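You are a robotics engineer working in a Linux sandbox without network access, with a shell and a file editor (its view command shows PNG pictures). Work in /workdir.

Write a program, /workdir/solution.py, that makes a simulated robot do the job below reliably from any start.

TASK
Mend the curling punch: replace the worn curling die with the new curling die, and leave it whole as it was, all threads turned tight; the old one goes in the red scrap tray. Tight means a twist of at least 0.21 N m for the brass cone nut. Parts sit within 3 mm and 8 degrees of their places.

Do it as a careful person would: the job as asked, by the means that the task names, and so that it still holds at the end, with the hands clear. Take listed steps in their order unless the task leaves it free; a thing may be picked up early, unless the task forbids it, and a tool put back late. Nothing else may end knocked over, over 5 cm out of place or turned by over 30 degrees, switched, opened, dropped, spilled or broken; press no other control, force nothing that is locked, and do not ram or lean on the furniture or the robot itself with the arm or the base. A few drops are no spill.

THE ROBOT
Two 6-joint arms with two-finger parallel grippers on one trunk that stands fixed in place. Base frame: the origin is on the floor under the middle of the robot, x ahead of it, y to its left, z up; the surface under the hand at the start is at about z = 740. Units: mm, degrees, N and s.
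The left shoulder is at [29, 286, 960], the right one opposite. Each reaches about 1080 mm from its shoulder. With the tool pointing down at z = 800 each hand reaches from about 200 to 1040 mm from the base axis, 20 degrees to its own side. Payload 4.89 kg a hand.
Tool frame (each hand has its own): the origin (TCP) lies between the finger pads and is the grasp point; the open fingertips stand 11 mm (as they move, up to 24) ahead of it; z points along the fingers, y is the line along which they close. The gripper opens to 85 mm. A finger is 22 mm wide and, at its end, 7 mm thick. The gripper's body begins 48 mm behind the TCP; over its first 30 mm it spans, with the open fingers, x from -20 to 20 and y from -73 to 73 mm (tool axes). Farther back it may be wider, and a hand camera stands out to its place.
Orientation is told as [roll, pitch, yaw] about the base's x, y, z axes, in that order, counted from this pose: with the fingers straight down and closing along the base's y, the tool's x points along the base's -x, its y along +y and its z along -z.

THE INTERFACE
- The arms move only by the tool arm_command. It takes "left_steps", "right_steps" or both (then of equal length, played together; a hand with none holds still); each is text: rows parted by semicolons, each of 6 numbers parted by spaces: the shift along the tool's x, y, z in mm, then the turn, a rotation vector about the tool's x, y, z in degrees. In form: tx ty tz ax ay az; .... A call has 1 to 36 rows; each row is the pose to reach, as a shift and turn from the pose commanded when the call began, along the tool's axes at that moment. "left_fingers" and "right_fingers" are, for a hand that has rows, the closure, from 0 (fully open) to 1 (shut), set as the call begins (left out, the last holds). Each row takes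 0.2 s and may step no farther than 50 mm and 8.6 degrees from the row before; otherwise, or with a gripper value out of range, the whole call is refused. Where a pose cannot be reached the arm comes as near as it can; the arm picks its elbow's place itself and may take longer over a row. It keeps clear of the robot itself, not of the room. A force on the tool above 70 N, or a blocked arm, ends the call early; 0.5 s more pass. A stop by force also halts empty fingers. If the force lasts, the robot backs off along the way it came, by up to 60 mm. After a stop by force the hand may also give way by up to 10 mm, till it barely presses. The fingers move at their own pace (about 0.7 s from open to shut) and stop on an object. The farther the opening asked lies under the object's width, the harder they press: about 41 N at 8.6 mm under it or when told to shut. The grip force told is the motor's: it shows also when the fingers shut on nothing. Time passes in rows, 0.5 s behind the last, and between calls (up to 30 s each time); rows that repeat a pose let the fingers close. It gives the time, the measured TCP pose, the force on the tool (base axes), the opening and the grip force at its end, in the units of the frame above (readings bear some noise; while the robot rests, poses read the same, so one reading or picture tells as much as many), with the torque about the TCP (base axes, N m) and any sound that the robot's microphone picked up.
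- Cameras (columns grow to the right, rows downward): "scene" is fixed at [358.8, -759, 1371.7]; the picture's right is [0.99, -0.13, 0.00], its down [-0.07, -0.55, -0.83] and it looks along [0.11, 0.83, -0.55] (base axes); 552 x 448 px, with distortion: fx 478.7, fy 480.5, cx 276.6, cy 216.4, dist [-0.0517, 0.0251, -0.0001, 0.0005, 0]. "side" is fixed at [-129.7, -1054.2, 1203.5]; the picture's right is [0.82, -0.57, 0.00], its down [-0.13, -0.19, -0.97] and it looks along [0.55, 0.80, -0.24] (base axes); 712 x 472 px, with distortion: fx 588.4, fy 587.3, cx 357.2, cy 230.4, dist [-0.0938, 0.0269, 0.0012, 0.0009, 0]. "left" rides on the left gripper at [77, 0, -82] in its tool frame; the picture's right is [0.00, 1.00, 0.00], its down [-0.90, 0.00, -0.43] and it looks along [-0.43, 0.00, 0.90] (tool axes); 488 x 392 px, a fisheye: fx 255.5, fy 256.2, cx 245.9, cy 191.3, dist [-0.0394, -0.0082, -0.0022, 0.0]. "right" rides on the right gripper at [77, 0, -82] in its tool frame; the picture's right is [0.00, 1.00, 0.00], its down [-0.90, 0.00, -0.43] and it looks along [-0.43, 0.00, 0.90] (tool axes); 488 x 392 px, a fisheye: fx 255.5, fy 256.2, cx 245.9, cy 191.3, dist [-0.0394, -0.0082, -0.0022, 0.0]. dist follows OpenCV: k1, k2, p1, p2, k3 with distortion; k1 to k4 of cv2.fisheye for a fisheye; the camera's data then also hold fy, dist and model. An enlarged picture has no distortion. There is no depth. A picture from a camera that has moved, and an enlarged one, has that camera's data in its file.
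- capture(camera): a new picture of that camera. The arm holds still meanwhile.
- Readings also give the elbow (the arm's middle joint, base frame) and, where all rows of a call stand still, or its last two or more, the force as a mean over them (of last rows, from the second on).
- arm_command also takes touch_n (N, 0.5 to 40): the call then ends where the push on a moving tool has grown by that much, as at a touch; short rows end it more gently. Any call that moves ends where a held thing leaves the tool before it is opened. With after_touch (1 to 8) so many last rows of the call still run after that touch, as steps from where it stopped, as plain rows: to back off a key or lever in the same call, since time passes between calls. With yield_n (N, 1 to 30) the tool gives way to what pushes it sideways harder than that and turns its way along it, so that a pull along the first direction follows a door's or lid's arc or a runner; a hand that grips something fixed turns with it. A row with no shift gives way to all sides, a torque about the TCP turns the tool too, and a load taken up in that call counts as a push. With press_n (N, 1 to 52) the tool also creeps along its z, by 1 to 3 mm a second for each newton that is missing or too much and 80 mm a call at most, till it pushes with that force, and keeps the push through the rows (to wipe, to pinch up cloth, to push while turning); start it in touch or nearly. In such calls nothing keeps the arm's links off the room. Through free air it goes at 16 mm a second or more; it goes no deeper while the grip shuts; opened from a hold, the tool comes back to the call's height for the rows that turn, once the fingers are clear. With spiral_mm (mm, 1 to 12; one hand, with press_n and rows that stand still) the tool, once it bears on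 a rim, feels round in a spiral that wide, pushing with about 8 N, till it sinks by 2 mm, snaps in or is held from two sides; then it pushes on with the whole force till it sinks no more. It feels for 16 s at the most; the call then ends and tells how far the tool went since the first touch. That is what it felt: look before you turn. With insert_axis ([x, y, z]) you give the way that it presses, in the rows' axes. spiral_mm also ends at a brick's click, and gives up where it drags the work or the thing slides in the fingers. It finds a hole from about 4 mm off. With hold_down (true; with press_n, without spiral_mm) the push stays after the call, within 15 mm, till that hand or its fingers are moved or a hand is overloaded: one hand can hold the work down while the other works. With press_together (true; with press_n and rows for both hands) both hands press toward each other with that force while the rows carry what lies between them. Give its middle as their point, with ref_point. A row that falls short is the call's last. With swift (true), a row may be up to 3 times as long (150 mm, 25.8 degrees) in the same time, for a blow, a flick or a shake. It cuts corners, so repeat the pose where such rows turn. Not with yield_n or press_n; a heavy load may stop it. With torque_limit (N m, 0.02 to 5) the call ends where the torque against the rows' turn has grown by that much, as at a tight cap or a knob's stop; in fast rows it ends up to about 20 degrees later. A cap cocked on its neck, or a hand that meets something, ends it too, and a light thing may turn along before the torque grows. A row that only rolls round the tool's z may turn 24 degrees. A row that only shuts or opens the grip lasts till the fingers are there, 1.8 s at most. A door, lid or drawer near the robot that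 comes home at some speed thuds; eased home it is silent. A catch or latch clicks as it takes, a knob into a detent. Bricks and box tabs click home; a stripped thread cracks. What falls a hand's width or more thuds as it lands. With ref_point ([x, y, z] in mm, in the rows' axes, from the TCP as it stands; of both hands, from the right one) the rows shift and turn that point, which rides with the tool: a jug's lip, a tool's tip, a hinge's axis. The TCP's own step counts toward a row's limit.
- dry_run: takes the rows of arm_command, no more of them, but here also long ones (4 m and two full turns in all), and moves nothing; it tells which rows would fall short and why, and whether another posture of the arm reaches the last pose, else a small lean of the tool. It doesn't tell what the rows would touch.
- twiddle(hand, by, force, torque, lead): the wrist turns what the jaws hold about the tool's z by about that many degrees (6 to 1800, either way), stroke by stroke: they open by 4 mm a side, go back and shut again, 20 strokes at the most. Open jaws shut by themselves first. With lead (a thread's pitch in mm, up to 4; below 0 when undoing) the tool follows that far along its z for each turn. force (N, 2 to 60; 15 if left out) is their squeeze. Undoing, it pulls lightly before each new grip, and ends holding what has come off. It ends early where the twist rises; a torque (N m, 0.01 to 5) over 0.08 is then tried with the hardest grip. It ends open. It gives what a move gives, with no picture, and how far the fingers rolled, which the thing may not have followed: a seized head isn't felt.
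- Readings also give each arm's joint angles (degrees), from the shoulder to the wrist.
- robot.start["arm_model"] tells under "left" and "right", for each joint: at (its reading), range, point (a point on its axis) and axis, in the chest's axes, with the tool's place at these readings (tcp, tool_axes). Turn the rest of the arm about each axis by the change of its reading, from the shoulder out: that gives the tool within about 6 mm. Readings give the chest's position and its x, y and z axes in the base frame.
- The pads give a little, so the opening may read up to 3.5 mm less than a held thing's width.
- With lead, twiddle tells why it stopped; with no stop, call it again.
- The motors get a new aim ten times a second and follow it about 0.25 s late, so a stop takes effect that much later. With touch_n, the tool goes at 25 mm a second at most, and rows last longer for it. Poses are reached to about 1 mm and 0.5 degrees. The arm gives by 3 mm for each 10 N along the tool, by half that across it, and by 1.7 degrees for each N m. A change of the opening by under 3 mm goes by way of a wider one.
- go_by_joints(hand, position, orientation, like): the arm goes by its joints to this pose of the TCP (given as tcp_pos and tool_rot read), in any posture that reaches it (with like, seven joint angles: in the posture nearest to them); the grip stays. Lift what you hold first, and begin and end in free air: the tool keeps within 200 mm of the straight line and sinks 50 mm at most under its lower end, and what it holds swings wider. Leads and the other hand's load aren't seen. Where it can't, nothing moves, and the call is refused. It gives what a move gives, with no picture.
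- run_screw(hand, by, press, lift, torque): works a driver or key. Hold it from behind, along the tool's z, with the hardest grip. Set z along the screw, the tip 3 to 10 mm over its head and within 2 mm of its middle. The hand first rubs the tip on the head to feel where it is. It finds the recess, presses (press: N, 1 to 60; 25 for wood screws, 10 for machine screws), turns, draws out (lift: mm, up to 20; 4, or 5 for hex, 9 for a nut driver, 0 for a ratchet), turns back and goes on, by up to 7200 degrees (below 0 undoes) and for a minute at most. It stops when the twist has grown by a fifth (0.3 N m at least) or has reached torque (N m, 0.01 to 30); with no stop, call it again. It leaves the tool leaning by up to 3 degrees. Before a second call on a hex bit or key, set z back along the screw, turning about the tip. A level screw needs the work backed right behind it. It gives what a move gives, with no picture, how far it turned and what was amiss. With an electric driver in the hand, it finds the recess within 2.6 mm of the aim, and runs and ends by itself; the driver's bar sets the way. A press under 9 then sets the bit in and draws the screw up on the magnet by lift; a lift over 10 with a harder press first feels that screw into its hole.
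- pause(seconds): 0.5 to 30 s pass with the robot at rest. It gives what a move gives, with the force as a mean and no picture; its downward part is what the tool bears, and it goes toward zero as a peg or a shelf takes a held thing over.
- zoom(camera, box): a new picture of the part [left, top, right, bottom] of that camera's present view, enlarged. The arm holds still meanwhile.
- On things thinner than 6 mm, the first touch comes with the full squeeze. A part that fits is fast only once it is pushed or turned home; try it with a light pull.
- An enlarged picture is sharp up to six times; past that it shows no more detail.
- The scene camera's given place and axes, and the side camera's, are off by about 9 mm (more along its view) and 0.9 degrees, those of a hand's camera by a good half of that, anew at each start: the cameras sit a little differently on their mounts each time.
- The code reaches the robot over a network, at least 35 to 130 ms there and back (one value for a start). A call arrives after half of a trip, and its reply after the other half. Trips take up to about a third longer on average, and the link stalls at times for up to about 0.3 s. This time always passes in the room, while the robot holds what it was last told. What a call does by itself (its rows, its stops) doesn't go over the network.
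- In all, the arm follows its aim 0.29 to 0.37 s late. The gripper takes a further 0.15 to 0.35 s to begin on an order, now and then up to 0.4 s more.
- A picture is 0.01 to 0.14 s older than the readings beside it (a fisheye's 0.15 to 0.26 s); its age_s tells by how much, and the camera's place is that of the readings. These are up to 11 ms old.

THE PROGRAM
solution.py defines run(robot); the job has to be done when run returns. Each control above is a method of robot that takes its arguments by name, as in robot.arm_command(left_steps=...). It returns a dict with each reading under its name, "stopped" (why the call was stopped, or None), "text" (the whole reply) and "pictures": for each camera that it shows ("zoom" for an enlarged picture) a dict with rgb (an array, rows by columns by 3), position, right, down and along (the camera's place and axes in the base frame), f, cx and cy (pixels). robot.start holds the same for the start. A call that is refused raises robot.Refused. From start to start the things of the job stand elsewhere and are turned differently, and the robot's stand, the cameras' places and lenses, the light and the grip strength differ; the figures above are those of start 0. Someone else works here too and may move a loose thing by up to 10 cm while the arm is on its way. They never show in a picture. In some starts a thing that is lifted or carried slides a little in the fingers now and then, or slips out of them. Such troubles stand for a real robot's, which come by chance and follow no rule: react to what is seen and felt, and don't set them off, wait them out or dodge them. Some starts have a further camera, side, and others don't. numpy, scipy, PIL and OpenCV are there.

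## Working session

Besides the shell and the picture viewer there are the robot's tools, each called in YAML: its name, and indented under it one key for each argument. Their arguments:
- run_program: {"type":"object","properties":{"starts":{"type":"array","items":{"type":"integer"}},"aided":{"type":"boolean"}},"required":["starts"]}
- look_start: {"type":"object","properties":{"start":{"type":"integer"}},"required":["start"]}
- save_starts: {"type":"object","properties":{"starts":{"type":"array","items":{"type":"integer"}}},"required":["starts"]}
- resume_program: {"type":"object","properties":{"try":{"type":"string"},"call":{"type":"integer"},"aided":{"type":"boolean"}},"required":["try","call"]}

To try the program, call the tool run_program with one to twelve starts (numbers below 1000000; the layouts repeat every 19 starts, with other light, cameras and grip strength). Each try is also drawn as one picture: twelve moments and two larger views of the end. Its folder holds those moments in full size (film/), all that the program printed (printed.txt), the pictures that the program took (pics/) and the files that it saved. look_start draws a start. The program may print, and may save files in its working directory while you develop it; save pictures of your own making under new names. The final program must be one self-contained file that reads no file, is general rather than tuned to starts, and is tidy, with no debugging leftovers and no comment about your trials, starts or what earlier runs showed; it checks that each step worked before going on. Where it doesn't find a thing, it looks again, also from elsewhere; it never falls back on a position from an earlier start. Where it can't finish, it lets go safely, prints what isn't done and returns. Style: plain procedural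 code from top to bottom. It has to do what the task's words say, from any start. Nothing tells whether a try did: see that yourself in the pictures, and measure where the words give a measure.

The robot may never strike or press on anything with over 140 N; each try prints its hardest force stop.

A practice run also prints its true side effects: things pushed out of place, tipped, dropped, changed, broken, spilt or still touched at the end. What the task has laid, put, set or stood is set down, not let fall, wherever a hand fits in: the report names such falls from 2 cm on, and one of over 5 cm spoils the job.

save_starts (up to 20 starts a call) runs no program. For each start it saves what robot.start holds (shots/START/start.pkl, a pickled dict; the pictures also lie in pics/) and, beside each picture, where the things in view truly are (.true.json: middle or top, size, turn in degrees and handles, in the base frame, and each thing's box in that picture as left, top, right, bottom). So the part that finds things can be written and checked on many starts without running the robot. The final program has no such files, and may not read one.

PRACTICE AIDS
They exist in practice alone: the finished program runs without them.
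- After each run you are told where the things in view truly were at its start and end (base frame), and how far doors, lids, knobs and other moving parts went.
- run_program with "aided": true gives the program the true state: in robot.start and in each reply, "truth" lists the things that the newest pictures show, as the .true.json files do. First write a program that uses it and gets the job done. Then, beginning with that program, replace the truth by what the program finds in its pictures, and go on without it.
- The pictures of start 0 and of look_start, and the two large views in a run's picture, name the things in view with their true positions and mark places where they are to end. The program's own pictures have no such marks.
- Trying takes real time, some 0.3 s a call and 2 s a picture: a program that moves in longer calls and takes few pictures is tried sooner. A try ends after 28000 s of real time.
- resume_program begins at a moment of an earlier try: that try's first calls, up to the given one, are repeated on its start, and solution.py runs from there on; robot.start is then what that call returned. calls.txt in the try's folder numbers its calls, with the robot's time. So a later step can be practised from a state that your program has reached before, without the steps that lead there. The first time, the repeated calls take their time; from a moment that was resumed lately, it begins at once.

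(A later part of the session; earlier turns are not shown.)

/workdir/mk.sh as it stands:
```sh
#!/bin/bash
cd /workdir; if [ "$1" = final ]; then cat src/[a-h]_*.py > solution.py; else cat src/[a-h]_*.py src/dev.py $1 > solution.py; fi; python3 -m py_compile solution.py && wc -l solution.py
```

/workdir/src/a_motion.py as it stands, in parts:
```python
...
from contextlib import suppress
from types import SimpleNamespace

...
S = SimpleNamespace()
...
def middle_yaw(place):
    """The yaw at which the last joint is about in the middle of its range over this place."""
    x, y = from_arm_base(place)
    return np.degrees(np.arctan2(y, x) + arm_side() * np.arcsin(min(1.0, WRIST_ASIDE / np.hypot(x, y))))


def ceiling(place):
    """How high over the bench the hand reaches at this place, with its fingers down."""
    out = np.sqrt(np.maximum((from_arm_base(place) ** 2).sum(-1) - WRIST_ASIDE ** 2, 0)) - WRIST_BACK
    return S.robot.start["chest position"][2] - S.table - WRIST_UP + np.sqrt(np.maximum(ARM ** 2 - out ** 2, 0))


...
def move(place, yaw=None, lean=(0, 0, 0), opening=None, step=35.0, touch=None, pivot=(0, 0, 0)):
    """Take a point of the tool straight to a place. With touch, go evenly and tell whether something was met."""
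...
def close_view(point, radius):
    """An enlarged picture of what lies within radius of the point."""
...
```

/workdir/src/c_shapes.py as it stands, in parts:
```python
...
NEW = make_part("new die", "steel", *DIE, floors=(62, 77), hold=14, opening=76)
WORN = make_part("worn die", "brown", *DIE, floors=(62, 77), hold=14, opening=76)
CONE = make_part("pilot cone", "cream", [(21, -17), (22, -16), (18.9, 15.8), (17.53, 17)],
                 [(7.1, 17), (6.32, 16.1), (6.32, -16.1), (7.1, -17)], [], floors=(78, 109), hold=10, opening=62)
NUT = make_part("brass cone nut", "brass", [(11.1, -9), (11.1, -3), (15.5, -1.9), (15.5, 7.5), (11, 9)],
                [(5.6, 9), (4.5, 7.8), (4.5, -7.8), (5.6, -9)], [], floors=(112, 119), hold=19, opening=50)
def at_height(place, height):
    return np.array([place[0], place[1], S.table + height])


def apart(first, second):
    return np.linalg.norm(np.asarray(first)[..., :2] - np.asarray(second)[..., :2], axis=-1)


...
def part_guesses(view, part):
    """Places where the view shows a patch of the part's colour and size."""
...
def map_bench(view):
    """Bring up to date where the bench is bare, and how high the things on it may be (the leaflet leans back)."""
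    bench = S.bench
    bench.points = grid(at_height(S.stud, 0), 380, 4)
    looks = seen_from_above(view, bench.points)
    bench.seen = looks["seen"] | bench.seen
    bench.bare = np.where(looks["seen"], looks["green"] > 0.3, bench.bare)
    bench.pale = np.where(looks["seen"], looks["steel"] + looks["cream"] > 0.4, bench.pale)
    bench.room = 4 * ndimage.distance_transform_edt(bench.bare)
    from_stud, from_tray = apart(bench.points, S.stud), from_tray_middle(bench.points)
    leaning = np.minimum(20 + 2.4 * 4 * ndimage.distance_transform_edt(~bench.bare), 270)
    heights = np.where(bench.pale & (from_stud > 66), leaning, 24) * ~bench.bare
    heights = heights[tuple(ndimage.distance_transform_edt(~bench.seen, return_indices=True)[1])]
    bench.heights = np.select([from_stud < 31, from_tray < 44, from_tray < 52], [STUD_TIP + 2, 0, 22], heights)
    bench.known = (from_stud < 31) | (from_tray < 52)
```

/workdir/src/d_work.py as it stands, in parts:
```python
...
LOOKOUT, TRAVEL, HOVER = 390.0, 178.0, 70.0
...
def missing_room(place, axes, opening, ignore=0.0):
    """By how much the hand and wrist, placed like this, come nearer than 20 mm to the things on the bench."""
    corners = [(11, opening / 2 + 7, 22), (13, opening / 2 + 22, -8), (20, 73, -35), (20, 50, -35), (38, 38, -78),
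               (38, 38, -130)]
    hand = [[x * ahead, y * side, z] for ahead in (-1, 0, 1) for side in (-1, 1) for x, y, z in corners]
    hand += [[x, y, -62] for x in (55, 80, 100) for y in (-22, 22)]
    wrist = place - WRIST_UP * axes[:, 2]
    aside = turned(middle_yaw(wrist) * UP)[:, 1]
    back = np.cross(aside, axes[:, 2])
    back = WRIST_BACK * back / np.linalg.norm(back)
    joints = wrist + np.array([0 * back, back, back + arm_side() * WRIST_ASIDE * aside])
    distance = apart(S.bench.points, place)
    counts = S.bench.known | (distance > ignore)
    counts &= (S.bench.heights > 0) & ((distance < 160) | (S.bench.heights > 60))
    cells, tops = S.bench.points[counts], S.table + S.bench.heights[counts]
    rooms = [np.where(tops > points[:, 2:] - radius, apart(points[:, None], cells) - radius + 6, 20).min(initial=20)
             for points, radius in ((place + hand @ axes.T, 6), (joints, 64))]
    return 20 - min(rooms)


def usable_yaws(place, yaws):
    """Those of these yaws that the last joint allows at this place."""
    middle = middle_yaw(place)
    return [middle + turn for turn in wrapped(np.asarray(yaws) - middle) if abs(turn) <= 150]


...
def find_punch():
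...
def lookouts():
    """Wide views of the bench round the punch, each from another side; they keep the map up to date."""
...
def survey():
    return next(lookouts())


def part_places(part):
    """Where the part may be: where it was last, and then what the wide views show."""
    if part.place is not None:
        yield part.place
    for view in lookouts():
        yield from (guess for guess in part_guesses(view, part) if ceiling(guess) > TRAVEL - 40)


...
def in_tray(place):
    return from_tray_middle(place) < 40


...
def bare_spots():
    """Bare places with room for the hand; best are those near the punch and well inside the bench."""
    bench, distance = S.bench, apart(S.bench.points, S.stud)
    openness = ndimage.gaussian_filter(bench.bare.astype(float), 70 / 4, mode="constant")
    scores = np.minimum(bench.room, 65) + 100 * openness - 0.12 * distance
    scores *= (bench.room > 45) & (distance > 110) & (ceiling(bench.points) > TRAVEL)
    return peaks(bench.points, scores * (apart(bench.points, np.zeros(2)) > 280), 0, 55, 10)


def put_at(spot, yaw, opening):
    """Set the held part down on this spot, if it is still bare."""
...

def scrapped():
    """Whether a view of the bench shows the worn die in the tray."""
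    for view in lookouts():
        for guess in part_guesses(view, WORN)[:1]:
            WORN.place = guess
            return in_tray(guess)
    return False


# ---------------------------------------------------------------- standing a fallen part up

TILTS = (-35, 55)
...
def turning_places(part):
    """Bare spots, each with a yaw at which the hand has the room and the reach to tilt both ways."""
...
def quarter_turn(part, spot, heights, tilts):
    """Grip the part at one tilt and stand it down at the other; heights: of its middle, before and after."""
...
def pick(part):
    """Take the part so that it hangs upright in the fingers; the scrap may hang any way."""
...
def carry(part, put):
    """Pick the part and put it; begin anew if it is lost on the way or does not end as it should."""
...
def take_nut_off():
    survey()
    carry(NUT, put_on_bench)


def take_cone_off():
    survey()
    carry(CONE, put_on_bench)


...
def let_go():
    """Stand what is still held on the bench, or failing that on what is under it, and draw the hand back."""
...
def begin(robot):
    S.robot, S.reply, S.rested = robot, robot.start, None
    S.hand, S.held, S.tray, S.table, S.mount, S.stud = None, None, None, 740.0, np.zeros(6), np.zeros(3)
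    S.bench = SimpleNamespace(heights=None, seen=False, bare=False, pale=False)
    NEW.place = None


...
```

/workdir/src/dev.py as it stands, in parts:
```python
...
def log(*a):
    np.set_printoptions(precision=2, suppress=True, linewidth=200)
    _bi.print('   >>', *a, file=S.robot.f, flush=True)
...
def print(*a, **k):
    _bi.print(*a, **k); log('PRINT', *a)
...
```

View /workdir/pics/m.png

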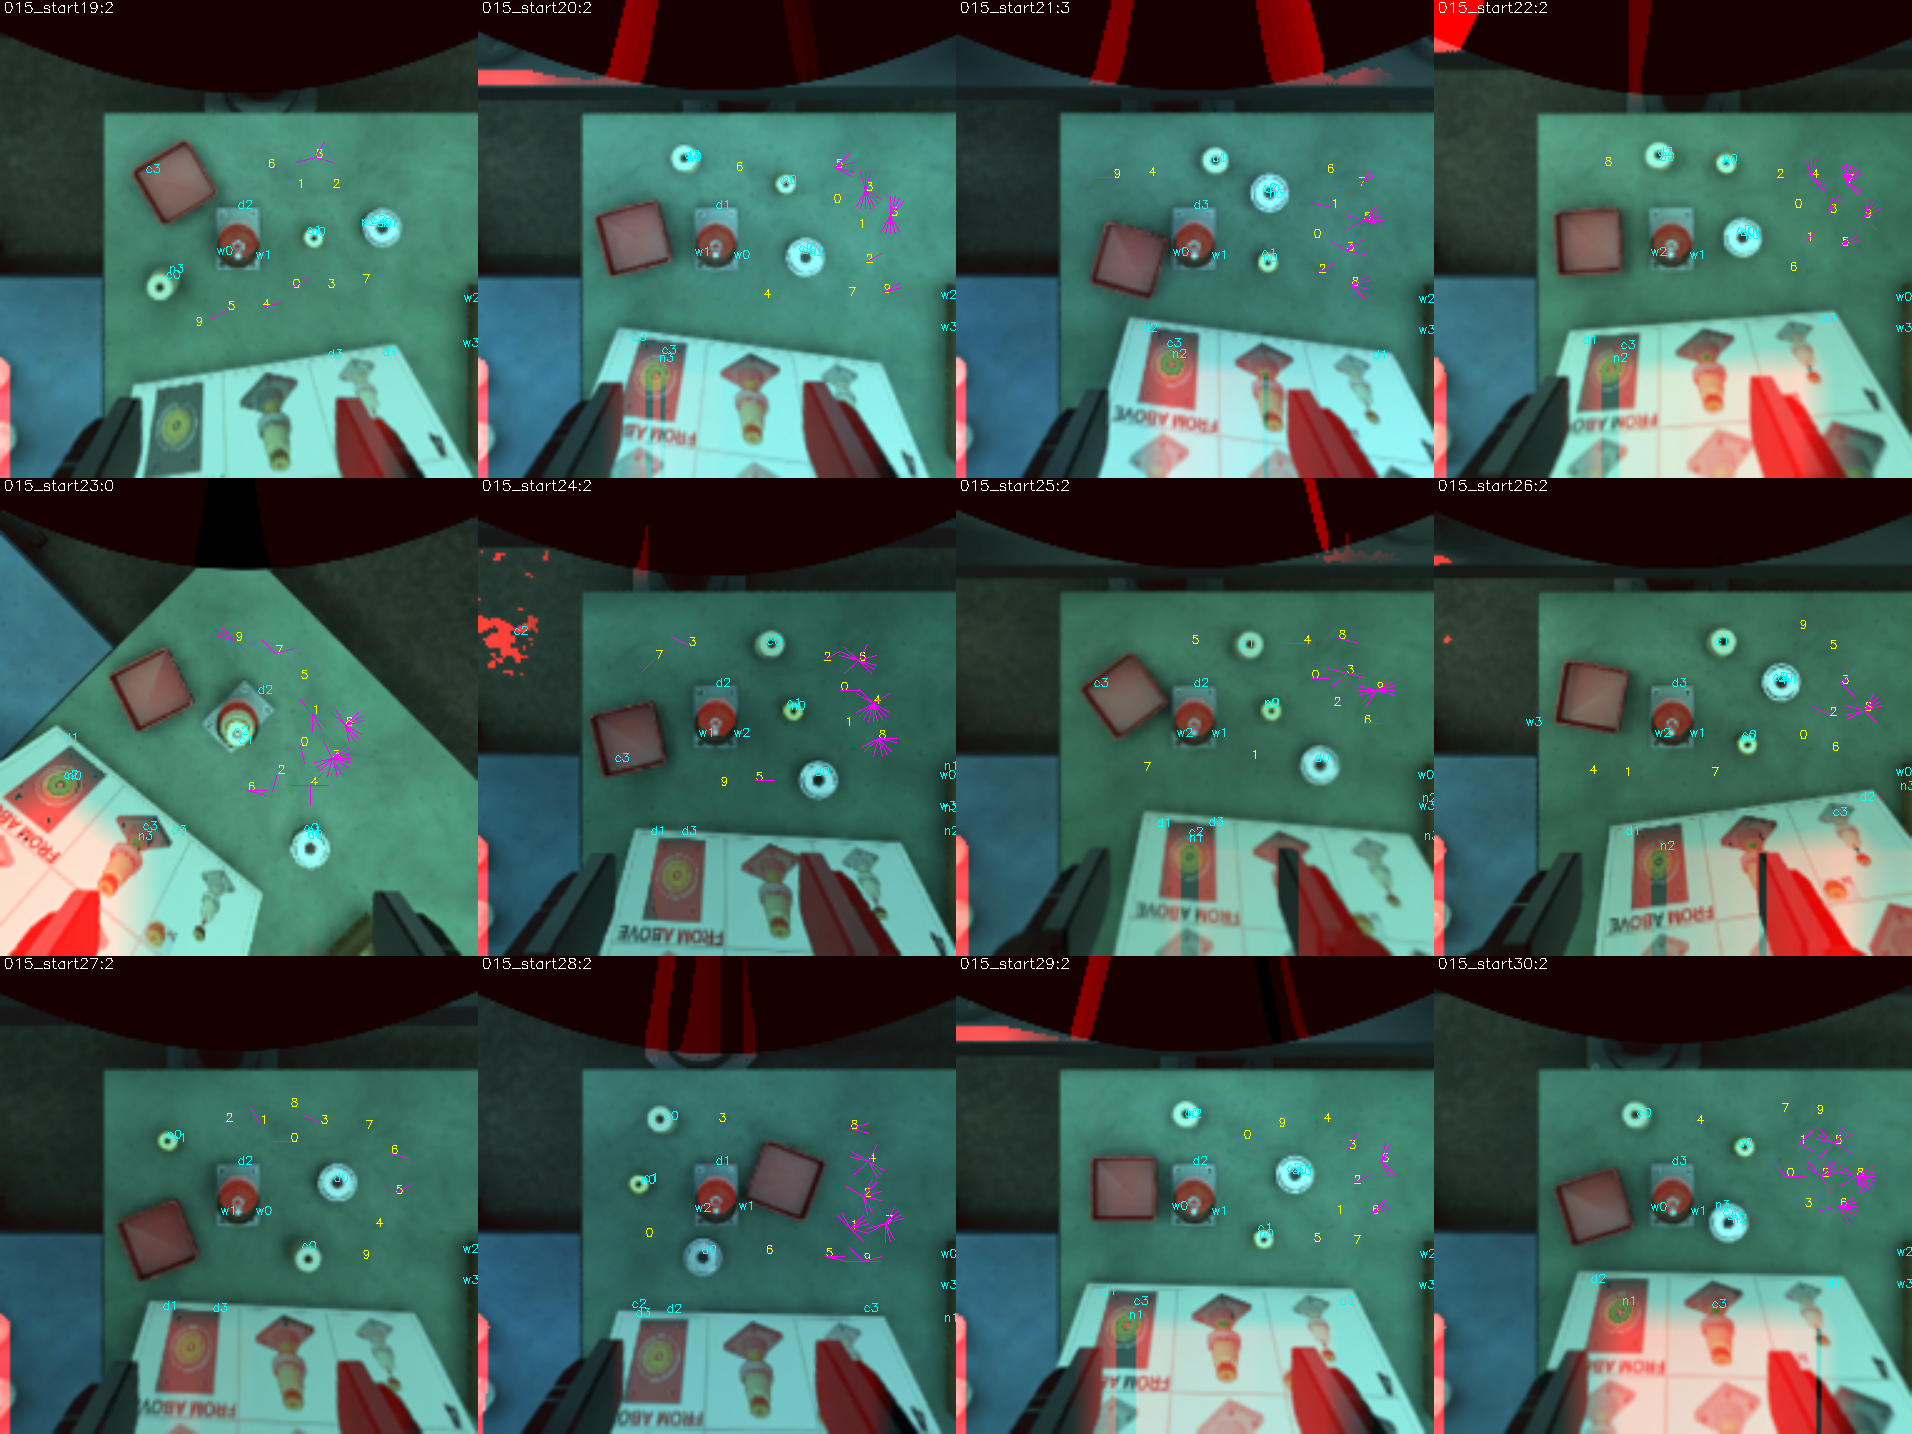

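```bash
cd /workdir && python3 - <<'E'
p='src/c_shapes.py'; s=open(p).read()
old=s[s.index("    leaning = np.minimum("):s.index("    bench.heights = np.select")]
new='''    nearest_seen = tuple(ndimage.distance_transform_edt(~bench.seen, return_indices=True)[1])
    pale = ndimage.binary_propagation(ndimage.binary_dilation(bench.bare, iterations=2) & bench.pale,
                                      mask=bench.pale[nearest_seen] & (from_stud > 66))
    pale = ndimage.binary_closing(np.pad(pale, 12, "edge"), iterations=12)[12:-12, 12:-12]
    leaning = np.minimum(20 + 2.4 * 4 * ndimage.distance_transform_edt(~bench.bare), 270)
    heights = np.where(pale & (from_stud > 66), leaning, 24) * ~bench.bare[nearest_seen]
'''
s=s.replace(old,new)
s+='''

def height_at(place):
    return S.bench.heights.flat[apart(S.bench.points, place).argmin()]
'''
open(p,'w').write(s)
p='src/d_work.py'; s=open(p).read()
old=s[s.index("    distance = apart(S.bench.points, place)\n    counts"):s.index("def usable_yaws")]
new='''    heights, distance, room = S.bench.heights, apart(S.bench.points, place), 20
    near = (heights > 0) & (distance < 160) & (S.bench.known | (distance > ignore))
    for points, radius, cells in ((place + hand @ axes.T, 6, near), (joints, 64, heights > 60)):
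        gaps = apart(points[:, None], S.bench.points[cells]) - radius + 6
        room = gaps[S.table + heights[cells] > points[:, 2:] - radius].min(initial=room)
    return 20 - room


'''
s=s.replace(old,new)
s=s.replace("0, 55, 10)","0, 55, 16)")
s=s.replace('''        yield from (guess for guess in part_guesses(view, part) if ceiling(guess) > TRAVEL - 40)
''','''        for guess in part_guesses(view, part):
            if ceiling(guess) > TRAVEL - 40 and (height_at(guess) < 100 or apart(guess, S.stud) < 66):
                yield guess
''')
old=s[s.index("def scrapped"):s.index("# ---------------------------------------------------------------- standing")]
new='''def scrapped():
    """Whether a view of the bench shows the worn die in the tray."""
    return any(in_tray(guess) for view in islice(lookouts(), 2) for guess in part_guesses(view, WORN))


'''
s=s.replace(old,new)
open(p,'w').write(s)
p='src/a_motion.py'; s=open(p).read()
s=s.replace("from types import","from itertools import islice\nfrom types import")
open(p,'w').write(s)
E
python3 t15.py 015_start19:2 015_start20:2 015_start23:0 015_start27:2
cat > src/x_tip.py <<'E'

def _pics(part, spot, h):
    y = S.yaw
    move(at_height(S.aim, 90), step=12)
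    for yaw, z in ((y, 85), (middle_yaw(spot) + 60, 178), (middle_yaw(spot) - 60, 85)):
        move(at_height(spot, z), yaw)
        close_view(at_height(spot, h), np.hypot(part.radius, part.half) + (12 if z < 100 else 24))
def _tip(part, n):
    survey(); pick(part)
    for spot, yaw in turning_places(part):
        if put_at(spot, yaw, part.opening): break
    hs = [part.half, part.radius]
    for k in range(n):
        quarter_turn(part, spot, hs, TILTS); hs = hs[::-1]
    _pics(part, spot, hs[0]); part.place = None
    log('TIPPED', part.name, n)
def _run(robot):
    begin(robot)
    find_punch(); take_nut_off(); take_cone_off()
    for part, n in ((NUT, 1), (NUT, 2), (CONE, 1), (CONE, 2), (NEW, 2)):
        try:
            _tip(part, n); carry(part, put_on_bench); print('recovered', part.name, n)
        except Trouble as t: print('FAILED', part.name, n, t); let_go()
E
./mk.sh src/x_tip.py
```

```text
015_start19:2 right 7 5.3s [(564, -1, 120), (356, 34, -75), (356, 34, 74), (596, -49, 104), (600, -105, -60)]
015_start20:2 right 23 5.2s [(308, 150, 44), (308, 150, -30), (348, 190, 150), (348, 190, 165), (472, 178, 105)]
015_start23:0 left 53 5.2s [(736, 134, -150), (736, 134, -75), (736, 134, -60), (736, 134, 30), (736, 134, 105)]
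015_start27:2 left 33 4.1s [(323, 96, -150), (351, 144, -90), (487, 336, -75), (487, 336, 89), (487, 336, 104)]
1335 solution.py
```

run_program:
  starts: [19,23,25,29]
  aided: true

```text
start 19: the program ran to its end; ended at 4138 s after 1003 calls; force stops 0; side effects: curl pilot on the floor; picture: runs/016_start19/film.png
truly, at the start (base frame, mm): new curling die middle [467.0, 134.0, 748.0], turned 66.0 degrees; nylon pilot cone middle [485.0, -90.0, 835.0], turned -90.0 degrees; brass cone nut middle [485.0, -90.0, 861.0], turned -90.0 degrees; worn curling die middle [485.0, -90.0, 810.0], turned -90.0 degrees; red scrap tray top [397.0, -187.0, 744.0], turned -59.0 degrees; brass ejector middle [579.0, 295.0, 774.0], turned -90.0 degrees; brass ejector middle [637.0, 295.0, 774.0], turned -90.0 degrees; curling punch leaflet middle [780.0, -32.0, 873.0], turned -81.0 degrees; brass ejector middle [695.0, 295.0, 774.0], turned -90.0 degrees; brass ejector middle [753.0, 295.0, 774.0], turned -90.0 degrees; five-cup stack middle [700.0, -480.0, 773.0], turned -140.0 degrees; nylon cup mould middle [595.0, 378.0, 764.0], turned -90.0 degrees; red scrap tray middle [397.0, -187.0, 751.0], turned -59.0 degrees
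truly, at the end (base frame, mm): new curling die middle [522.0, 38.0, 748.0], turned 23.0 degrees; nylon pilot cone middle [140.0, -331.0, 21.0], turned -109.0 degrees; brass cone nut middle [580.0, -93.0, 749.0], turned 63.0 degrees; worn curling die middle [485.0, -90.0, 810.0], turned -90.0 degrees; red scrap tray top [397.0, -187.0, 744.0], turned -59.0 degrees; curling punch leaflet middle [780.0, -32.0, 873.0], turned -81.0 degrees; brass ejector middle [579.0, 295.0, 774.0], turned -90.0 degrees; red scrap tray middle [397.0, -187.0, 751.0], turned -59.0 degrees; brass ejector middle [637.0, 295.0, 774.0], turned -90.0 degrees; brass ejector middle [695.0, 295.0, 774.0], turned -90.0 degrees; brass ejector middle [753.0, 295.0, 774.0], turned -90.0 degrees; nylon cup mould middle [595.0, 378.0, 764.0], turned -90.0 degrees; nylon cup mould middle [692.0, 378.0, 764.0], turned -90.0 degrees; brass ejector middle [811.0, 295.0, 774.0], turned -90.0 degrees; nylon cup mould middle [595.0, 475.0, 764.0], turned -90.0 degrees; blue clamp bell middle [795.0, 374.0, 765.0], turned -90.0 degrees
recovered brass cone nut 1
FAILED brass cone nut 2 the brass cone nut slipped out of the fingers
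Trying again: the pilot cone slipped out of the fingers.
Trying again: the pilot cone was not found or could not be gripped.
Trying again: the pilot cone was not found or could not be gripped.
Trying again: the pilot cone was not found or could not be gripped.
Trying again: the pilot cone was not found or could not be gripped.
Trying again: the pilot cone was not found or could not be gripped.
Trying again: the pilot cone was not found or could not be gripped.
FAILED pilot cone 1 the pilot cone was not found or could not be gripped
FAILED pilot cone 2 the pilot cone was not found or could not be gripped
recovered new die 2
robot time 4138.3 real 6252

start 23: the program ran to its end; ended at 1274 s after 645 calls; force stops 0; side effects: none; picture: runs/016_start23/film.png
truly, at the start (base frame, mm): new curling die middle [872.0, 95.0, 748.0], turned 146.0 degrees; nylon pilot cone middle [668.0, -18.0, 835.0], turned -135.0 degrees; brass cone nut middle [668.0, -18.0, 861.0], turned -135.0 degrees; worn curling die middle [668.0, -18.0, 810.0], turned -135.0 degrees; red scrap tray top [626.0, -151.0, 744.0], turned -153.0 degrees; red scrap tray middle [626.0, -151.0, 751.0], turned -153.0 degrees; five-cup stack middle [544.0, -446.0, 773.0], turned 175.0 degrees
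truly, at the end (base frame, mm): new curling die middle [761.0, 153.0, 748.0], turned 127.0 degrees; nylon pilot cone middle [764.0, 38.0, 757.0], turned -172.0 degrees; brass cone nut middle [699.0, 93.0, 749.0], turned -166.0 degrees; worn curling die middle [668.0, -18.0, 810.0], turned -135.0 degrees; red scrap tray top [626.0, -151.0, 744.0], turned -153.0 degrees; brass ejector middle [1007.0, 188.0, 774.0], turned -135.0 degrees; brass ejector middle [1048.0, 147.0, 774.0], turned -135.0 degrees; nylon cup mould middle [1077.0, 235.0, 764.0], turned -135.0 degrees; brass ejector middle [1089.0, 106.0, 774.0], turned -135.0 degrees; red scrap tray middle [626.0, -151.0, 751.0], turned -153.0 degrees; five-cup stack middle [456.0, -492.0, 773.0], turned -115.0 degrees; five-cup stack middle [537.0, -559.0, 773.0], turned -60.0 degrees; five-cup stack middle [544.0, -446.0, 773.0], turned 175.0 degrees; curling punch leaflet middle [890.0, -201.0, 873.0], turned -129.0 degrees; brass ejector middle [1130.0, 65.0, 774.0], turned -135.0 degrees; nylon cup mould middle [1146.0, 167.0, 764.0], turned -135.0 degrees
recovered brass cone nut 1
recovered brass cone nut 2
recovered pilot cone 1
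recovered pilot cone 2
recovered new die 2
robot time 1273.4 real 1783

start 25: the program ran to its end; ended at 1223 s after 700 calls; force stops 0; side effects: none; picture: runs/016_start25/film.png
truly, at the start (base frame, mm): new curling die middle [459.0, 305.0, 748.0], turned -168.0 degrees; nylon pilot cone middle [385.0, 110.0, 835.0], turned -90.0 degrees; brass cone nut middle [385.0, 110.0, 861.0], turned -90.0 degrees; worn curling die middle [385.0, 110.0, 810.0], turned -90.0 degrees; red scrap tray top [351.0, 2.0, 744.0], turned -54.0 degrees; brass ejector middle [479.0, 495.0, 774.0], turned -90.0 degrees; brass ejector middle [537.0, 495.0, 774.0], turned -90.0 degrees; brass ejector middle [595.0, 495.0, 774.0], turned -90.0 degrees; nylon cup mould middle [495.0, 578.0, 764.0], turned -90.0 degrees; brass ejector middle [653.0, 495.0, 774.0], turned -90.0 degrees; nylon cup mould middle [592.0, 578.0, 764.0], turned -90.0 degrees; curling punch leaflet middle [649.0, 232.0, 873.0], turned -95.0 degrees; brass ejector middle [711.0, 495.0, 774.0], turned -90.0 degrees; nylon cup mould middle [495.0, 675.0, 764.0], turned -90.0 degrees; blue clamp bell middle [695.0, 574.0, 765.0], turned -90.0 degrees; nylon cup mould middle [592.0, 675.0, 764.0], turned -90.0 degrees
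truly, at the end (base frame, mm): new curling die middle [278.0, 170.0, 748.0], turned 112.0 degrees; nylon pilot cone middle [413.0, 218.0, 757.0], turned 142.0 degrees; brass cone nut middle [329.0, 219.0, 749.0], turned -68.0 degrees; worn curling die middle [385.0, 110.0, 810.0], turned -90.0 degrees; red scrap tray top [351.0, 2.0, 744.0], turned -54.0 degrees; red scrap tray middle [351.0, 2.0, 751.0], turned -54.0 degrees; curling punch leaflet middle [649.0, 232.0, 873.0], turned -95.0 degrees; five-cup stack middle [570.0, -375.0, 773.0], turned -70.0 degrees; brass ejector middle [479.0, 495.0, 774.0], turned -90.0 degrees; five-cup stack middle [675.0, -365.0, 773.0], turned -15.0 degrees; brass ejector middle [537.0, 495.0, 774.0], turned -90.0 degrees; five-cup stack middle [600.0, -280.0, 773.0], turned -140.0 degrees
recovered brass cone nut 1
recovered brass cone nut 2
recovered pilot cone 1
recovered pilot cone 2
Trying again: a move was cut short (out of reach).
Trying again: the new die does not sit in the fingers as it should.
Trying again: the new die does not sit in the fingers as it should.
Trying again: the new die does not sit in the fingers as it should.
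Trying again: the new die does not sit in the fingers as it should.
Trying again: the new die does not sit in the fingers as it should.
Trying again: the new die does not sit in the fingers as it should.
FAILED new die 2 the new die does not sit in the fingers as it should
robot time 1223.2 real 1825

start 29: the program ran to its end; ended at 799 s after 435 calls; force stops 0; side effects: none; picture: runs/016_start29/film.png
truly, at the start (base frame, mm): new curling die middle [352.0, 67.0, 748.0], turned 67.0 degrees; nylon pilot cone middle [385.0, -90.0, 835.0], turned -90.0 degrees; brass cone nut middle [385.0, -90.0, 861.0], turned -90.0 degrees; worn curling die middle [385.0, -90.0, 810.0], turned -90.0 degrees; red scrap tray top [374.0, -198.0, 744.0], turned -90.0 degrees; five-cup stack middle [600.0, -480.0, 773.0], turned -140.0 degrees; five-cup stack middle [705.0, -470.0, 773.0], turned -90.0 degrees; curling punch leaflet middle [626.0, -50.0, 873.0], turned -91.0 degrees; five-cup stack middle [570.0, -575.0, 773.0], turned -70.0 degrees; five-cup stack middle [675.0, -565.0, 773.0], turned -15.0 degrees; brass ejector middle [537.0, 295.0, 774.0], turned -90.0 degrees; brass ejector middle [595.0, 295.0, 774.0], turned -90.0 degrees; brass ejector middle [479.0, 295.0, 774.0], turned -90.0 degrees; brass ejector middle [653.0, 295.0, 774.0], turned -90.0 degrees; brass ejector middle [711.0, 295.0, 774.0], turned -90.0 degrees; nylon cup mould middle [592.0, 378.0, 764.0], turned -90.0 degrees
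truly, at the end (base frame, mm): new curling die middle [351.0, 156.0, 748.0], turned 37.0 degrees; nylon pilot cone middle [425.0, 9.0, 757.0], turned 22.0 degrees; brass cone nut middle [342.0, 38.0, 749.0], turned 77.0 degrees; worn curling die middle [385.0, -90.0, 810.0], turned -90.0 degrees; red scrap tray top [374.0, -198.0, 744.0], turned -90.0 degrees; brass ejector middle [479.0, 295.0, 774.0], turned -90.0 degrees; brass ejector middle [537.0, 295.0, 774.0], turned -90.0 degrees; nylon cup mould middle [495.0, 378.0, 764.0], turned -90.0 degrees; brass ejector middle [595.0, 295.0, 774.0], turned -90.0 degrees; curling punch leaflet middle [626.0, -50.0, 873.0], turned -91.0 degrees; nylon cup mould middle [495.0, 475.0, 764.0], turned -90.0 degrees; brass ejector middle [653.0, 295.0, 774.0], turned -90.0 degrees; red scrap tray middle [374.0, -198.0, 751.0], turned -90.0 degrees; nylon cup mould middle [592.0, 378.0, 764.0], turned -90.0 degrees; nylon cup mould middle [592.0, 475.0, 764.0], turned -90.0 degrees; brass ejector middle [711.0, 295.0, 774.0], turned -90.0 degrees
FAILED brass cone nut 1 the brass cone nut slipped out of the fingers
Trying again: the brass cone nut slipped out of the fingers.
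recovered brass cone nut 2
Trying again: a move was cut short (the arm fell short).
recovered pilot cone 1
FAILED pilot cone 2 the pilot cone slipped out of the fingers
FAILED new die 2 the new die slipped out of the fingers
robot time 799.0 real 1270
```

```bash
cd /workdir && ls && wc -l src/*.py && cat mk.sh && ls runs | tail -20
```

```text
__pycache__
ana.py
base.py
lst.py
mk.sh
mont.py
old
pics
runs
shots
show.py
solution.py
src
start0
t1.py
t10.py
t11.py
t12.py
t13.py
t14.py
t15.py
t2.py
t3.py
t4.py
t5.py
t6.py
t7.py
t8.py
t9.py
  240 src/a_motion.py
  131 src/b_vision.py
  233 src/c_shapes.py
   18 src/collect.py
  650 src/d_work.py
   58 src/dev.py
   23 src/x_tip.py
 1353 total
#!/bin/bash
cd /workdir; if [ "$1" = final ]; then cat src/[a-h]_*.py > solution.py; else cat src/[a-h]_*.py src/dev.py $1 > solution.py; fi; python3 -m py_compile solution.py && wc -l solution.py
013_start2
013_start3
014_start1
014_start2
015_start19
015_start20
015_start21
015_start22
015_start23
015_start24
015_start25
015_start26
015_start27
015_start28
015_start29
015_start30
016_start19
016_start23
016_start25
016_start29
```

```bash
cd /workdir && cat src/a_motion.py src/b_vision.py
```

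```text
"""Mend the curling punch: nut, cone and worn die off; new die, cone and nut on.

One hand does the work and its camera does the measuring. Lengths are in mm, angles in degrees.
"""
from contextlib import suppress
from itertools import islice
from types import SimpleNamespace

import cv2
import numpy as np
from scipy import ndimage
from scipy.optimize import least_squares
from scipy.spatial.transform import Rotation

UP = np.array([0.0, 0.0, 1.0])
FINGERS_DOWN = np.diag([-1.0, 1.0, -1.0])
FULL_OPENING = 85.4
ARM, WRIST_UP, WRIST_BACK, WRIST_ASIDE = 808.0, 242.0, 100.0, 127.0
S = SimpleNamespace()


class Trouble(Exception):
    """A step cannot be finished."""


# ---------------------------------------------------------------- moving the hand

def turned(vector):
    return Rotation.from_rotvec(vector, degrees=True).as_matrix()


def turn_between(first, second):
    return Rotation.from_matrix(second @ first.T).as_rotvec(degrees=True)


def wrapped(angle, period=360.0):
    return (angle + period / 2) % period - period / 2


def reading(name):
    return np.array(S.reply[S.hand + "_" + name], float)


def tool_pose():
    axes = Rotation.from_euler("xyz", reading("tool_rot"), degrees=True).as_matrix()
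    return reading("tcp_pos"), axes @ FINGERS_DOWN


def take_hand(hand):
    """Make this the hand that all moves refer to."""
    S.hand = hand
    S.aim, S.axes = tool_pose()
    S.yaw, S.doubt = reading("tool_rot")[2], 1.0


def from_arm_base(place):
    return np.asarray(place)[..., :2] - np.array(S.robot.start["arm_model"][S.hand]["point"][0])[:2]


def arm_side():
    return 1 if S.hand == "left" else -1


def middle_yaw(place):
    """The yaw at which the last joint is about in the middle of its range over this place."""
    x, y = from_arm_base(place)
    return np.degrees(np.arctan2(y, x) + arm_side() * np.arcsin(min(1.0, WRIST_ASIDE / np.hypot(x, y))))


def ceiling(place):
    """How high over the bench the hand reaches at this place, with its fingers down."""
    out = np.sqrt(np.maximum((from_arm_base(place) ** 2).sum(-1) - WRIST_ASIDE ** 2, 0)) - WRIST_BACK
    return S.robot.start["chest position"][2] - S.table - WRIST_UP + np.sqrt(np.maximum(ARM ** 2 - out ** 2, 0))


def send(rows, opening=None, **options):
    options[S.hand + "_steps"] = "; ".join(" ".join("%.3f" % v for v in row) for row in rows)
    if opening is not None:
        options[S.hand + "_fingers"] = float(np.clip(1 - opening / FULL_OPENING, 0, 1))
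    S.reply = S.robot.arm_command(**options)
    return S.reply["stopped"] or ("out of reach" if "out of reach" in S.reply["text"] else None)


def trust_reading(noise):
    """Rows count from the commanded pose, which is not told: refine its estimate in free air."""
    place, axes = tool_pose()
    gain = S.doubt / (S.doubt + noise)
    S.aim = S.aim + gain * (place - S.aim)
    S.axes = turned(gain * turn_between(S.axes, axes)) @ S.axes
    S.doubt = S.doubt * (1 - gain) + 0.002


def aim_at_reading():
    S.aim, S.axes = tool_pose()
    S.yaw += wrapped(reading("tool_rot")[2] - S.yaw)
    S.doubt = 1.0


def check_grip():
    if S.held and reading("grip_width") < 2 * S.held.radius - 12:
        name, S.held = S.held.name, None
        aim_at_reading()
        raise Trouble("the %s slipped out of the fingers" % name)


def tool_axes(yaw, lean=(0, 0, 0)):
    return turned(lean) @ turned(yaw * UP) @ FINGERS_DOWN


def row_to(place, axes):
    return np.r_[S.axes.T @ (place - S.aim), S.axes.T @ turn_between(S.axes, axes)]


def move(place, yaw=None, lean=(0, 0, 0), opening=None, step=35.0, touch=None, pivot=(0, 0, 0)):
    """Take a point of the tool straight to a place. With touch, go evenly and tell whether something was met."""
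    yaw = S.yaw if yaw is None else yaw
    start, start_axes, start_yaw = S.aim + S.axes @ pivot, S.axes, S.yaw
    shift, spin = np.array(place, float) - start, (yaw - start_yaw) * UP
    rest = turn_between(turned(spin) @ start_axes, tool_axes(yaw, lean))
    count = max(np.linalg.norm(shift) / step, (abs(spin[2]) + np.linalg.norm(rest)) / 8.2, 1.0)
    if touch:
        shares = np.linspace(0, 1, int(np.ceil(count)) + 1)[1:]
    else:
        pace = np.r_[0.5, np.ones(int(np.ceil(max(count - 1.2, 0)))), 0.5, 0.2]
        shares = np.cumsum(pace) / pace.sum()
    per_call = 20 if abs(spin[2]) > 160 else 36
    for first in range(0, len(shares), per_call):
        batch = shares[first:first + per_call]
        turns = [turned(t * rest) @ turned(t * spin) @ start_axes for t in batch]
        poses = [(start + t * shift - axes @ pivot, axes) for t, axes in zip(batch, turns)]
        stopped = send([row_to(*pose) for pose in poses], opening, **({"touch_n": touch} if touch else {}))
        (S.aim, S.axes), S.yaw = poses[-1], start_yaw + spin[2] * batch[-1]
        if stopped and "as was asked" in stopped:
            line = shift / max(np.linalg.norm(shift), 1e-6)
            S.aim = S.aim + line * (line @ (reading("tcp_pos") - S.aim))
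            check_grip()
            return True
        if stopped or np.linalg.norm(reading("tcp_pos") - S.aim) > 12:
            S.reply = S.robot.pause(seconds=1)
            aim_at_reading()
            check_grip()
            raise Trouble("a move was cut short (%s)" % (stopped or "the arm fell short"))
        check_grip()
    if not touch:
        trust_reading(1.0)
    return False


def within_reach(poses):
    """Whether the arm can go through these poses from where it is."""
    rows = "; ".join(" ".join("%.3f" % v for v in row_to(*pose)) for pose in poses)
    return "every row is in reach" in S.robot.dry_run(**{S.hand + "_steps": rows})["text"]


def roll(angle, rise=0.0, pace=20.0, **options):
    """Turn about the fingers' line, anticlockwise as seen from above; tells why it stopped early."""
    count = int(np.ceil(abs(angle) / pace))
    joint = reading("joint angles")[-1]
    shares = np.r_[np.arange(1, count + 1) / count, 1]
    stopped = send([[0, 0, -rise * t, 0, 0, -angle * t] for t in shares], **options)
    if stopped:
        rough = S.yaw + reading("joint angles")[-1] - joint
        share = (rough + wrapped(reading("tool_rot")[2] - rough) - S.yaw) / angle
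        angle, rise = share * angle, share * rise
    S.aim, S.axes, S.yaw = S.aim - rise * S.axes[:, 2], S.axes @ turned(-angle * UP), S.yaw + angle
    return stopped


def set_opening(width):
    send([np.zeros(6)], width)
    return float(reading("grip_width"))


# ---------------------------------------------------------------- cameras

def as_view(picture, own=False):
    """A picture with its camera; own marks the working hand's camera, which is placed by the TCP."""
    view = SimpleNamespace(
        rgb=np.asarray(picture["rgb"]), own=own, position=np.array(picture["position"], float),
        axes=np.array([picture[k] for k in ("right", "down", "along")], float).T,
        focal=np.array([picture["f"], picture.get("fy", picture["f"])]),
        centre=np.array([picture["cx"], picture["cy"]]),
        model=picture.get("model"), dist=picture.get("dist"), known={})
    if own:
        view.tool = tool_pose()
        view.position = hand_camera().position
    return view


def hand_camera():
    """The working hand's wide view as it would be taken now, without a new picture."""
    view = as_view(S.robot.start["pictures"][S.hand])
    first_axes = Rotation.from_euler("xyz", S.robot.start[S.hand + "_tool_rot"], degrees=True).as_matrix()
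    place, axes = tool_pose()
    carry = axes @ (first_axes @ FINGERS_DOWN).T
    view.position = place + carry @ (view.position - S.robot.start[S.hand + "_tcp_pos"])
    view.axes, view.own = carry @ view.axes, True
    return view


def project(view, points, mount=None):
    """The pixels of these points; mount is the shift and turn by which the hand's camera is off."""
    position, axes = view.position, view.axes
    if view.own:
        mount = S.mount if mount is None else mount
        position, axes = position + axes @ mount[:3], axes @ turned(mount[3:])
    local = (np.asarray(points, float) - position) @ axes
    flat = local[..., :2] / np.maximum(local[..., 2:], 1e-3)
    radius = np.maximum(np.linalg.norm(flat, axis=-1, keepdims=True), 1e-9)
    if view.model == "fisheye":
        angle = np.arctan(radius)
        flat = flat / radius * angle * (1 + sum(k * angle ** (2 * i + 2) for i, k in enumerate(view.dist)))
    elif view.model:
        square = np.minimum(radius, 1.0) ** 2
        flat = flat * (1 + view.dist[0] * square + view.dist[1] * square ** 2)
    return flat * view.focal + view.centre


def settle():
    """Pictures lag behind the readings, so rest before taking one."""
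    if S.reply is not S.rested:
        S.reply = S.rested = S.robot.pause(seconds=0.5)


def wide_view():
    settle()
    return as_view(S.robot.capture(camera=S.hand)["pictures"][S.hand], own=True)


def close_view(point, radius):
    """An enlarged picture of what lies within radius of the point."""
    settle()
    camera = hand_camera()
    size = np.array(camera.rgb.shape[1::-1])
    half = np.clip(radius * camera.focal[0] / np.linalg.norm(point - camera.position), 30, 150)
    middle = np.clip(project(camera, point), half, size - half)
    box = [int(v) for v in np.r_[middle - half, middle + half]]
    view = as_view(S.robot.zoom(camera=S.hand, box=box)["pictures"]["zoom"], own=True)
    view.scale = view.focal[0] / np.linalg.norm(point - view.position)
    return view


# ---------------------------------------------------------------- colours and edges

def sample(image, pixels):
    """Image values at these pixels; zero outside the picture."""
    pixels = np.asarray(pixels, np.float32)
    values = cv2.remap(image, pixels.reshape(-1, pixels.shape[-2], 2), None, cv2.INTER_LINEAR)
    return values.reshape(pixels.shape[:-1] + image.shape[2:])


def grid(centre, half, pitch):
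    steps = np.arange(-half, half + pitch / 2, pitch)
    x, y = np.meshgrid(steps, steps, indexing="ij")
    return np.stack([x, y, np.zeros_like(x)], -1) + centre


def band(values, low, high, soft):
    return np.clip(np.minimum(values - low, high - values) / soft + 0.5, 0, 1)


def colours(view):
    """How much each pixel looks like each material, with the bench's green as the reference."""
    if "colours" not in view.known:
        image = cv2.GaussianBlur(view.rgb.astype(np.float32), (0, 0), 0.7)
        logs, glare = np.log(image + 4), band(image[..., :2].min(-1), 240, 999, 10)
        red, blue, light = logs[..., 0] - logs[..., 1], logs[..., 2] - logs[..., 1], logs[..., 1]
        bench = (red < -0.1) & (red > -0.4) & (blue < -0.02) & (blue > -0.35) & (light > 3.7)
        if bench.mean() > 0.02:
            red, blue = red - np.median(red[bench]) - 0.2, blue - np.median(blue[bench]) - 0.165
        light = light - (np.median(light[bench]) if bench.mean() > 0.02 else 4.6)
        found = {
            "green": band(red, -0.42, -0.1, 0.04) * band(blue, -0.38, -0.04, 0.04) * band(light, -1.1, 0.6, 0.2),
            "steel": band(red, -0.1, 0.1, 0.05) * band(blue, -0.09, 0.16, 0.05) * band(light, -0.5, 9, 0.3),
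            "cream": band(red, -0.07, 0.2, 0.05) * band(blue, -0.42, -0.1, 0.06) * band(light, -0.35, 9, 0.3),
            "brass": band(red, -0.02, 0.4, 0.05) * band(blue, -3, -0.3, 0.12) * band(light, -0.5, 9, 0.3),
            "brown": band(red, 0.15, 0.62, 0.1) * band(blue, -0.8, -0.12, 0.06) * band(light, -3, -0.05, 0.3),
            "red": band(red, 0.42, 9, 0.1) * band(blue, -0.18, 0.2, 0.06) * band(light + red, -0.7, 9, 0.3)}
        for name in ("steel", "cream", "brass"):
            found[name] = np.maximum(found[name], 0.7 * glare)
        view.known["colours"] = found
    return view.known["colours"]


def slopes(view, blur):
    """The colour gradients along a close view's columns and rows, blurred over so many mm."""
    if ("slopes", blur) not in view.known:
        sigma = max(blur * view.scale, 0.8)
        image = cv2.GaussianBlur(np.sqrt(view.rgb.astype(np.float32) + 4), (0, 0), sigma)
        view.known["slopes", blur] = [cv2.Sobel(image, cv2.CV_32F, *way, scale=sigma / 8) for way in ((1, 0), (0, 1))]
    return view.known["slopes", blur]


def edge_field(view, blur):
    """Each pixel's edge direction as a doubled angle, of length near 1 on a clear edge."""
    if ("field", blur) not in view.known:
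        across, down = slopes(view, blur)
        xx, yy, xy = (across ** 2).sum(-1), (down ** 2).sum(-1), (across * down).sum(-1)
        view.known["field", blur] = np.dstack([xx - yy, 2 * xy]) / (xx + yy + 0.04)[..., None]
    return view.known["field", blur]


def circle(radius, height):
    """Edges are rows of a point and the way the edge runs there."""
    angles = np.linspace(0, 2 * np.pi, int(24 + 1.5 * radius), endpoint=False)
    cos, sin = np.cos(angles), np.sin(angles)
    return np.stack([np.c_[radius * cos, radius * sin, height + 0 * cos], np.c_[-sin, cos, 0 * cos]], 1)


def line(start, end, count):
    """The middle stretch of a straight edge."""
    way = np.subtract(end, start)
    return np.array([[start + t * way, way / np.linalg.norm(way)] for t in np.linspace(0.125, 0.875, count)])


def hexagon(across, height):
    """It has a corner on the x axis."""
    corners = [turned(angle * UP) @ [across / np.sqrt(3), 0, height] for angle in range(0, 361, 60)]
    return np.concatenate([line(start, end, 9) for start, end in zip(corners, corners[1:])])


def placed(edges, centre, axes=np.eye(3)):
    return edges @ axes.T + [centre, np.zeros(3)]


def normals(view, edges):
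    way = project(view, edges[:, 0] + edges[:, 1]) - project(view, edges[:, 0] - edges[:, 1])
    return way[:, ::-1] * [1, -1] / (np.linalg.norm(way, axis=1, keepdims=True) + 1e-6)


def agreement(view, edges, shifts=np.zeros(3), blur=0.25):
    """How well the picture's edges run along these edges (up to 1), for each shift of them."""
    normal = normals(view, edges)
    wanted = np.c_[normal[:, 0] ** 2 - normal[:, 1] ** 2, 2 * normal[:, 0] * normal[:, 1]]
    seen = sample(edge_field(view, blur), project(view, edges[:, 0] + np.reshape(shifts, (-1, 1, 3))))
    return np.einsum("spk,pk->s", seen, wanted) / len(edges)


def best_shift(view, edges, shifts, blur):
    scores = agreement(view, edges, shifts, blur)
    return scores.max(), np.reshape(shifts, (-1, 3))[scores.argmax()]


def nearest_edges(view, edges, reach):
    """Where the picture's edges lie beside these: pixels, their normals, and weights per pixel."""
    normal, steps = normals(view, edges), np.linspace(-reach, reach, 41) * view.scale
    pixels = project(view, edges[:, 0])[:, None] + steps[:, None] * normal[:, None]
    across, down = (sample(slope, pixels) for slope in slopes(view, 0.12))
    strength = np.linalg.norm(across * normal[:, None, :1] + down * normal[:, None, 1:], axis=-1)
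    peak = strength == ndimage.maximum_filter1d(strength, 3, axis=1)
    peak[:, [0, -1]] = False
    strength = strength * peak * np.exp(-0.7 * (steps / steps[-1]) ** 2)
    best = strength.max(1)
    return pixels[np.arange(len(edges)), strength.argmax(1)], normal, best / (best + 0.15) / view.scale


def fit_edges(view, edges, middle, axes, spread, frame=np.eye(3), reaches=(0.9, 0.5)):
    """Shift and turn a shape till its edges lie on the picture's; spread: how far it may, along the frame's axes."""
    def pose(change):
        return middle + frame @ change[:3], turned(frame @ change[3:]) @ axes

    change = np.zeros(6)
    for reach in reaches:
        pixels, normal, weight = nearest_edges(view, placed(edges, *pose(change)), reach)

        def misfit(trial):
            off = ((project(view, placed(edges, *pose(trial))[:, 0]) - pixels) * normal).sum(1) * weight / 0.15
            return np.r_[off / np.sqrt(np.sqrt(1 + off ** 2)), trial / spread]

        change = least_squares(misfit, change, max_nfev=15).x
    return pose(change)
```

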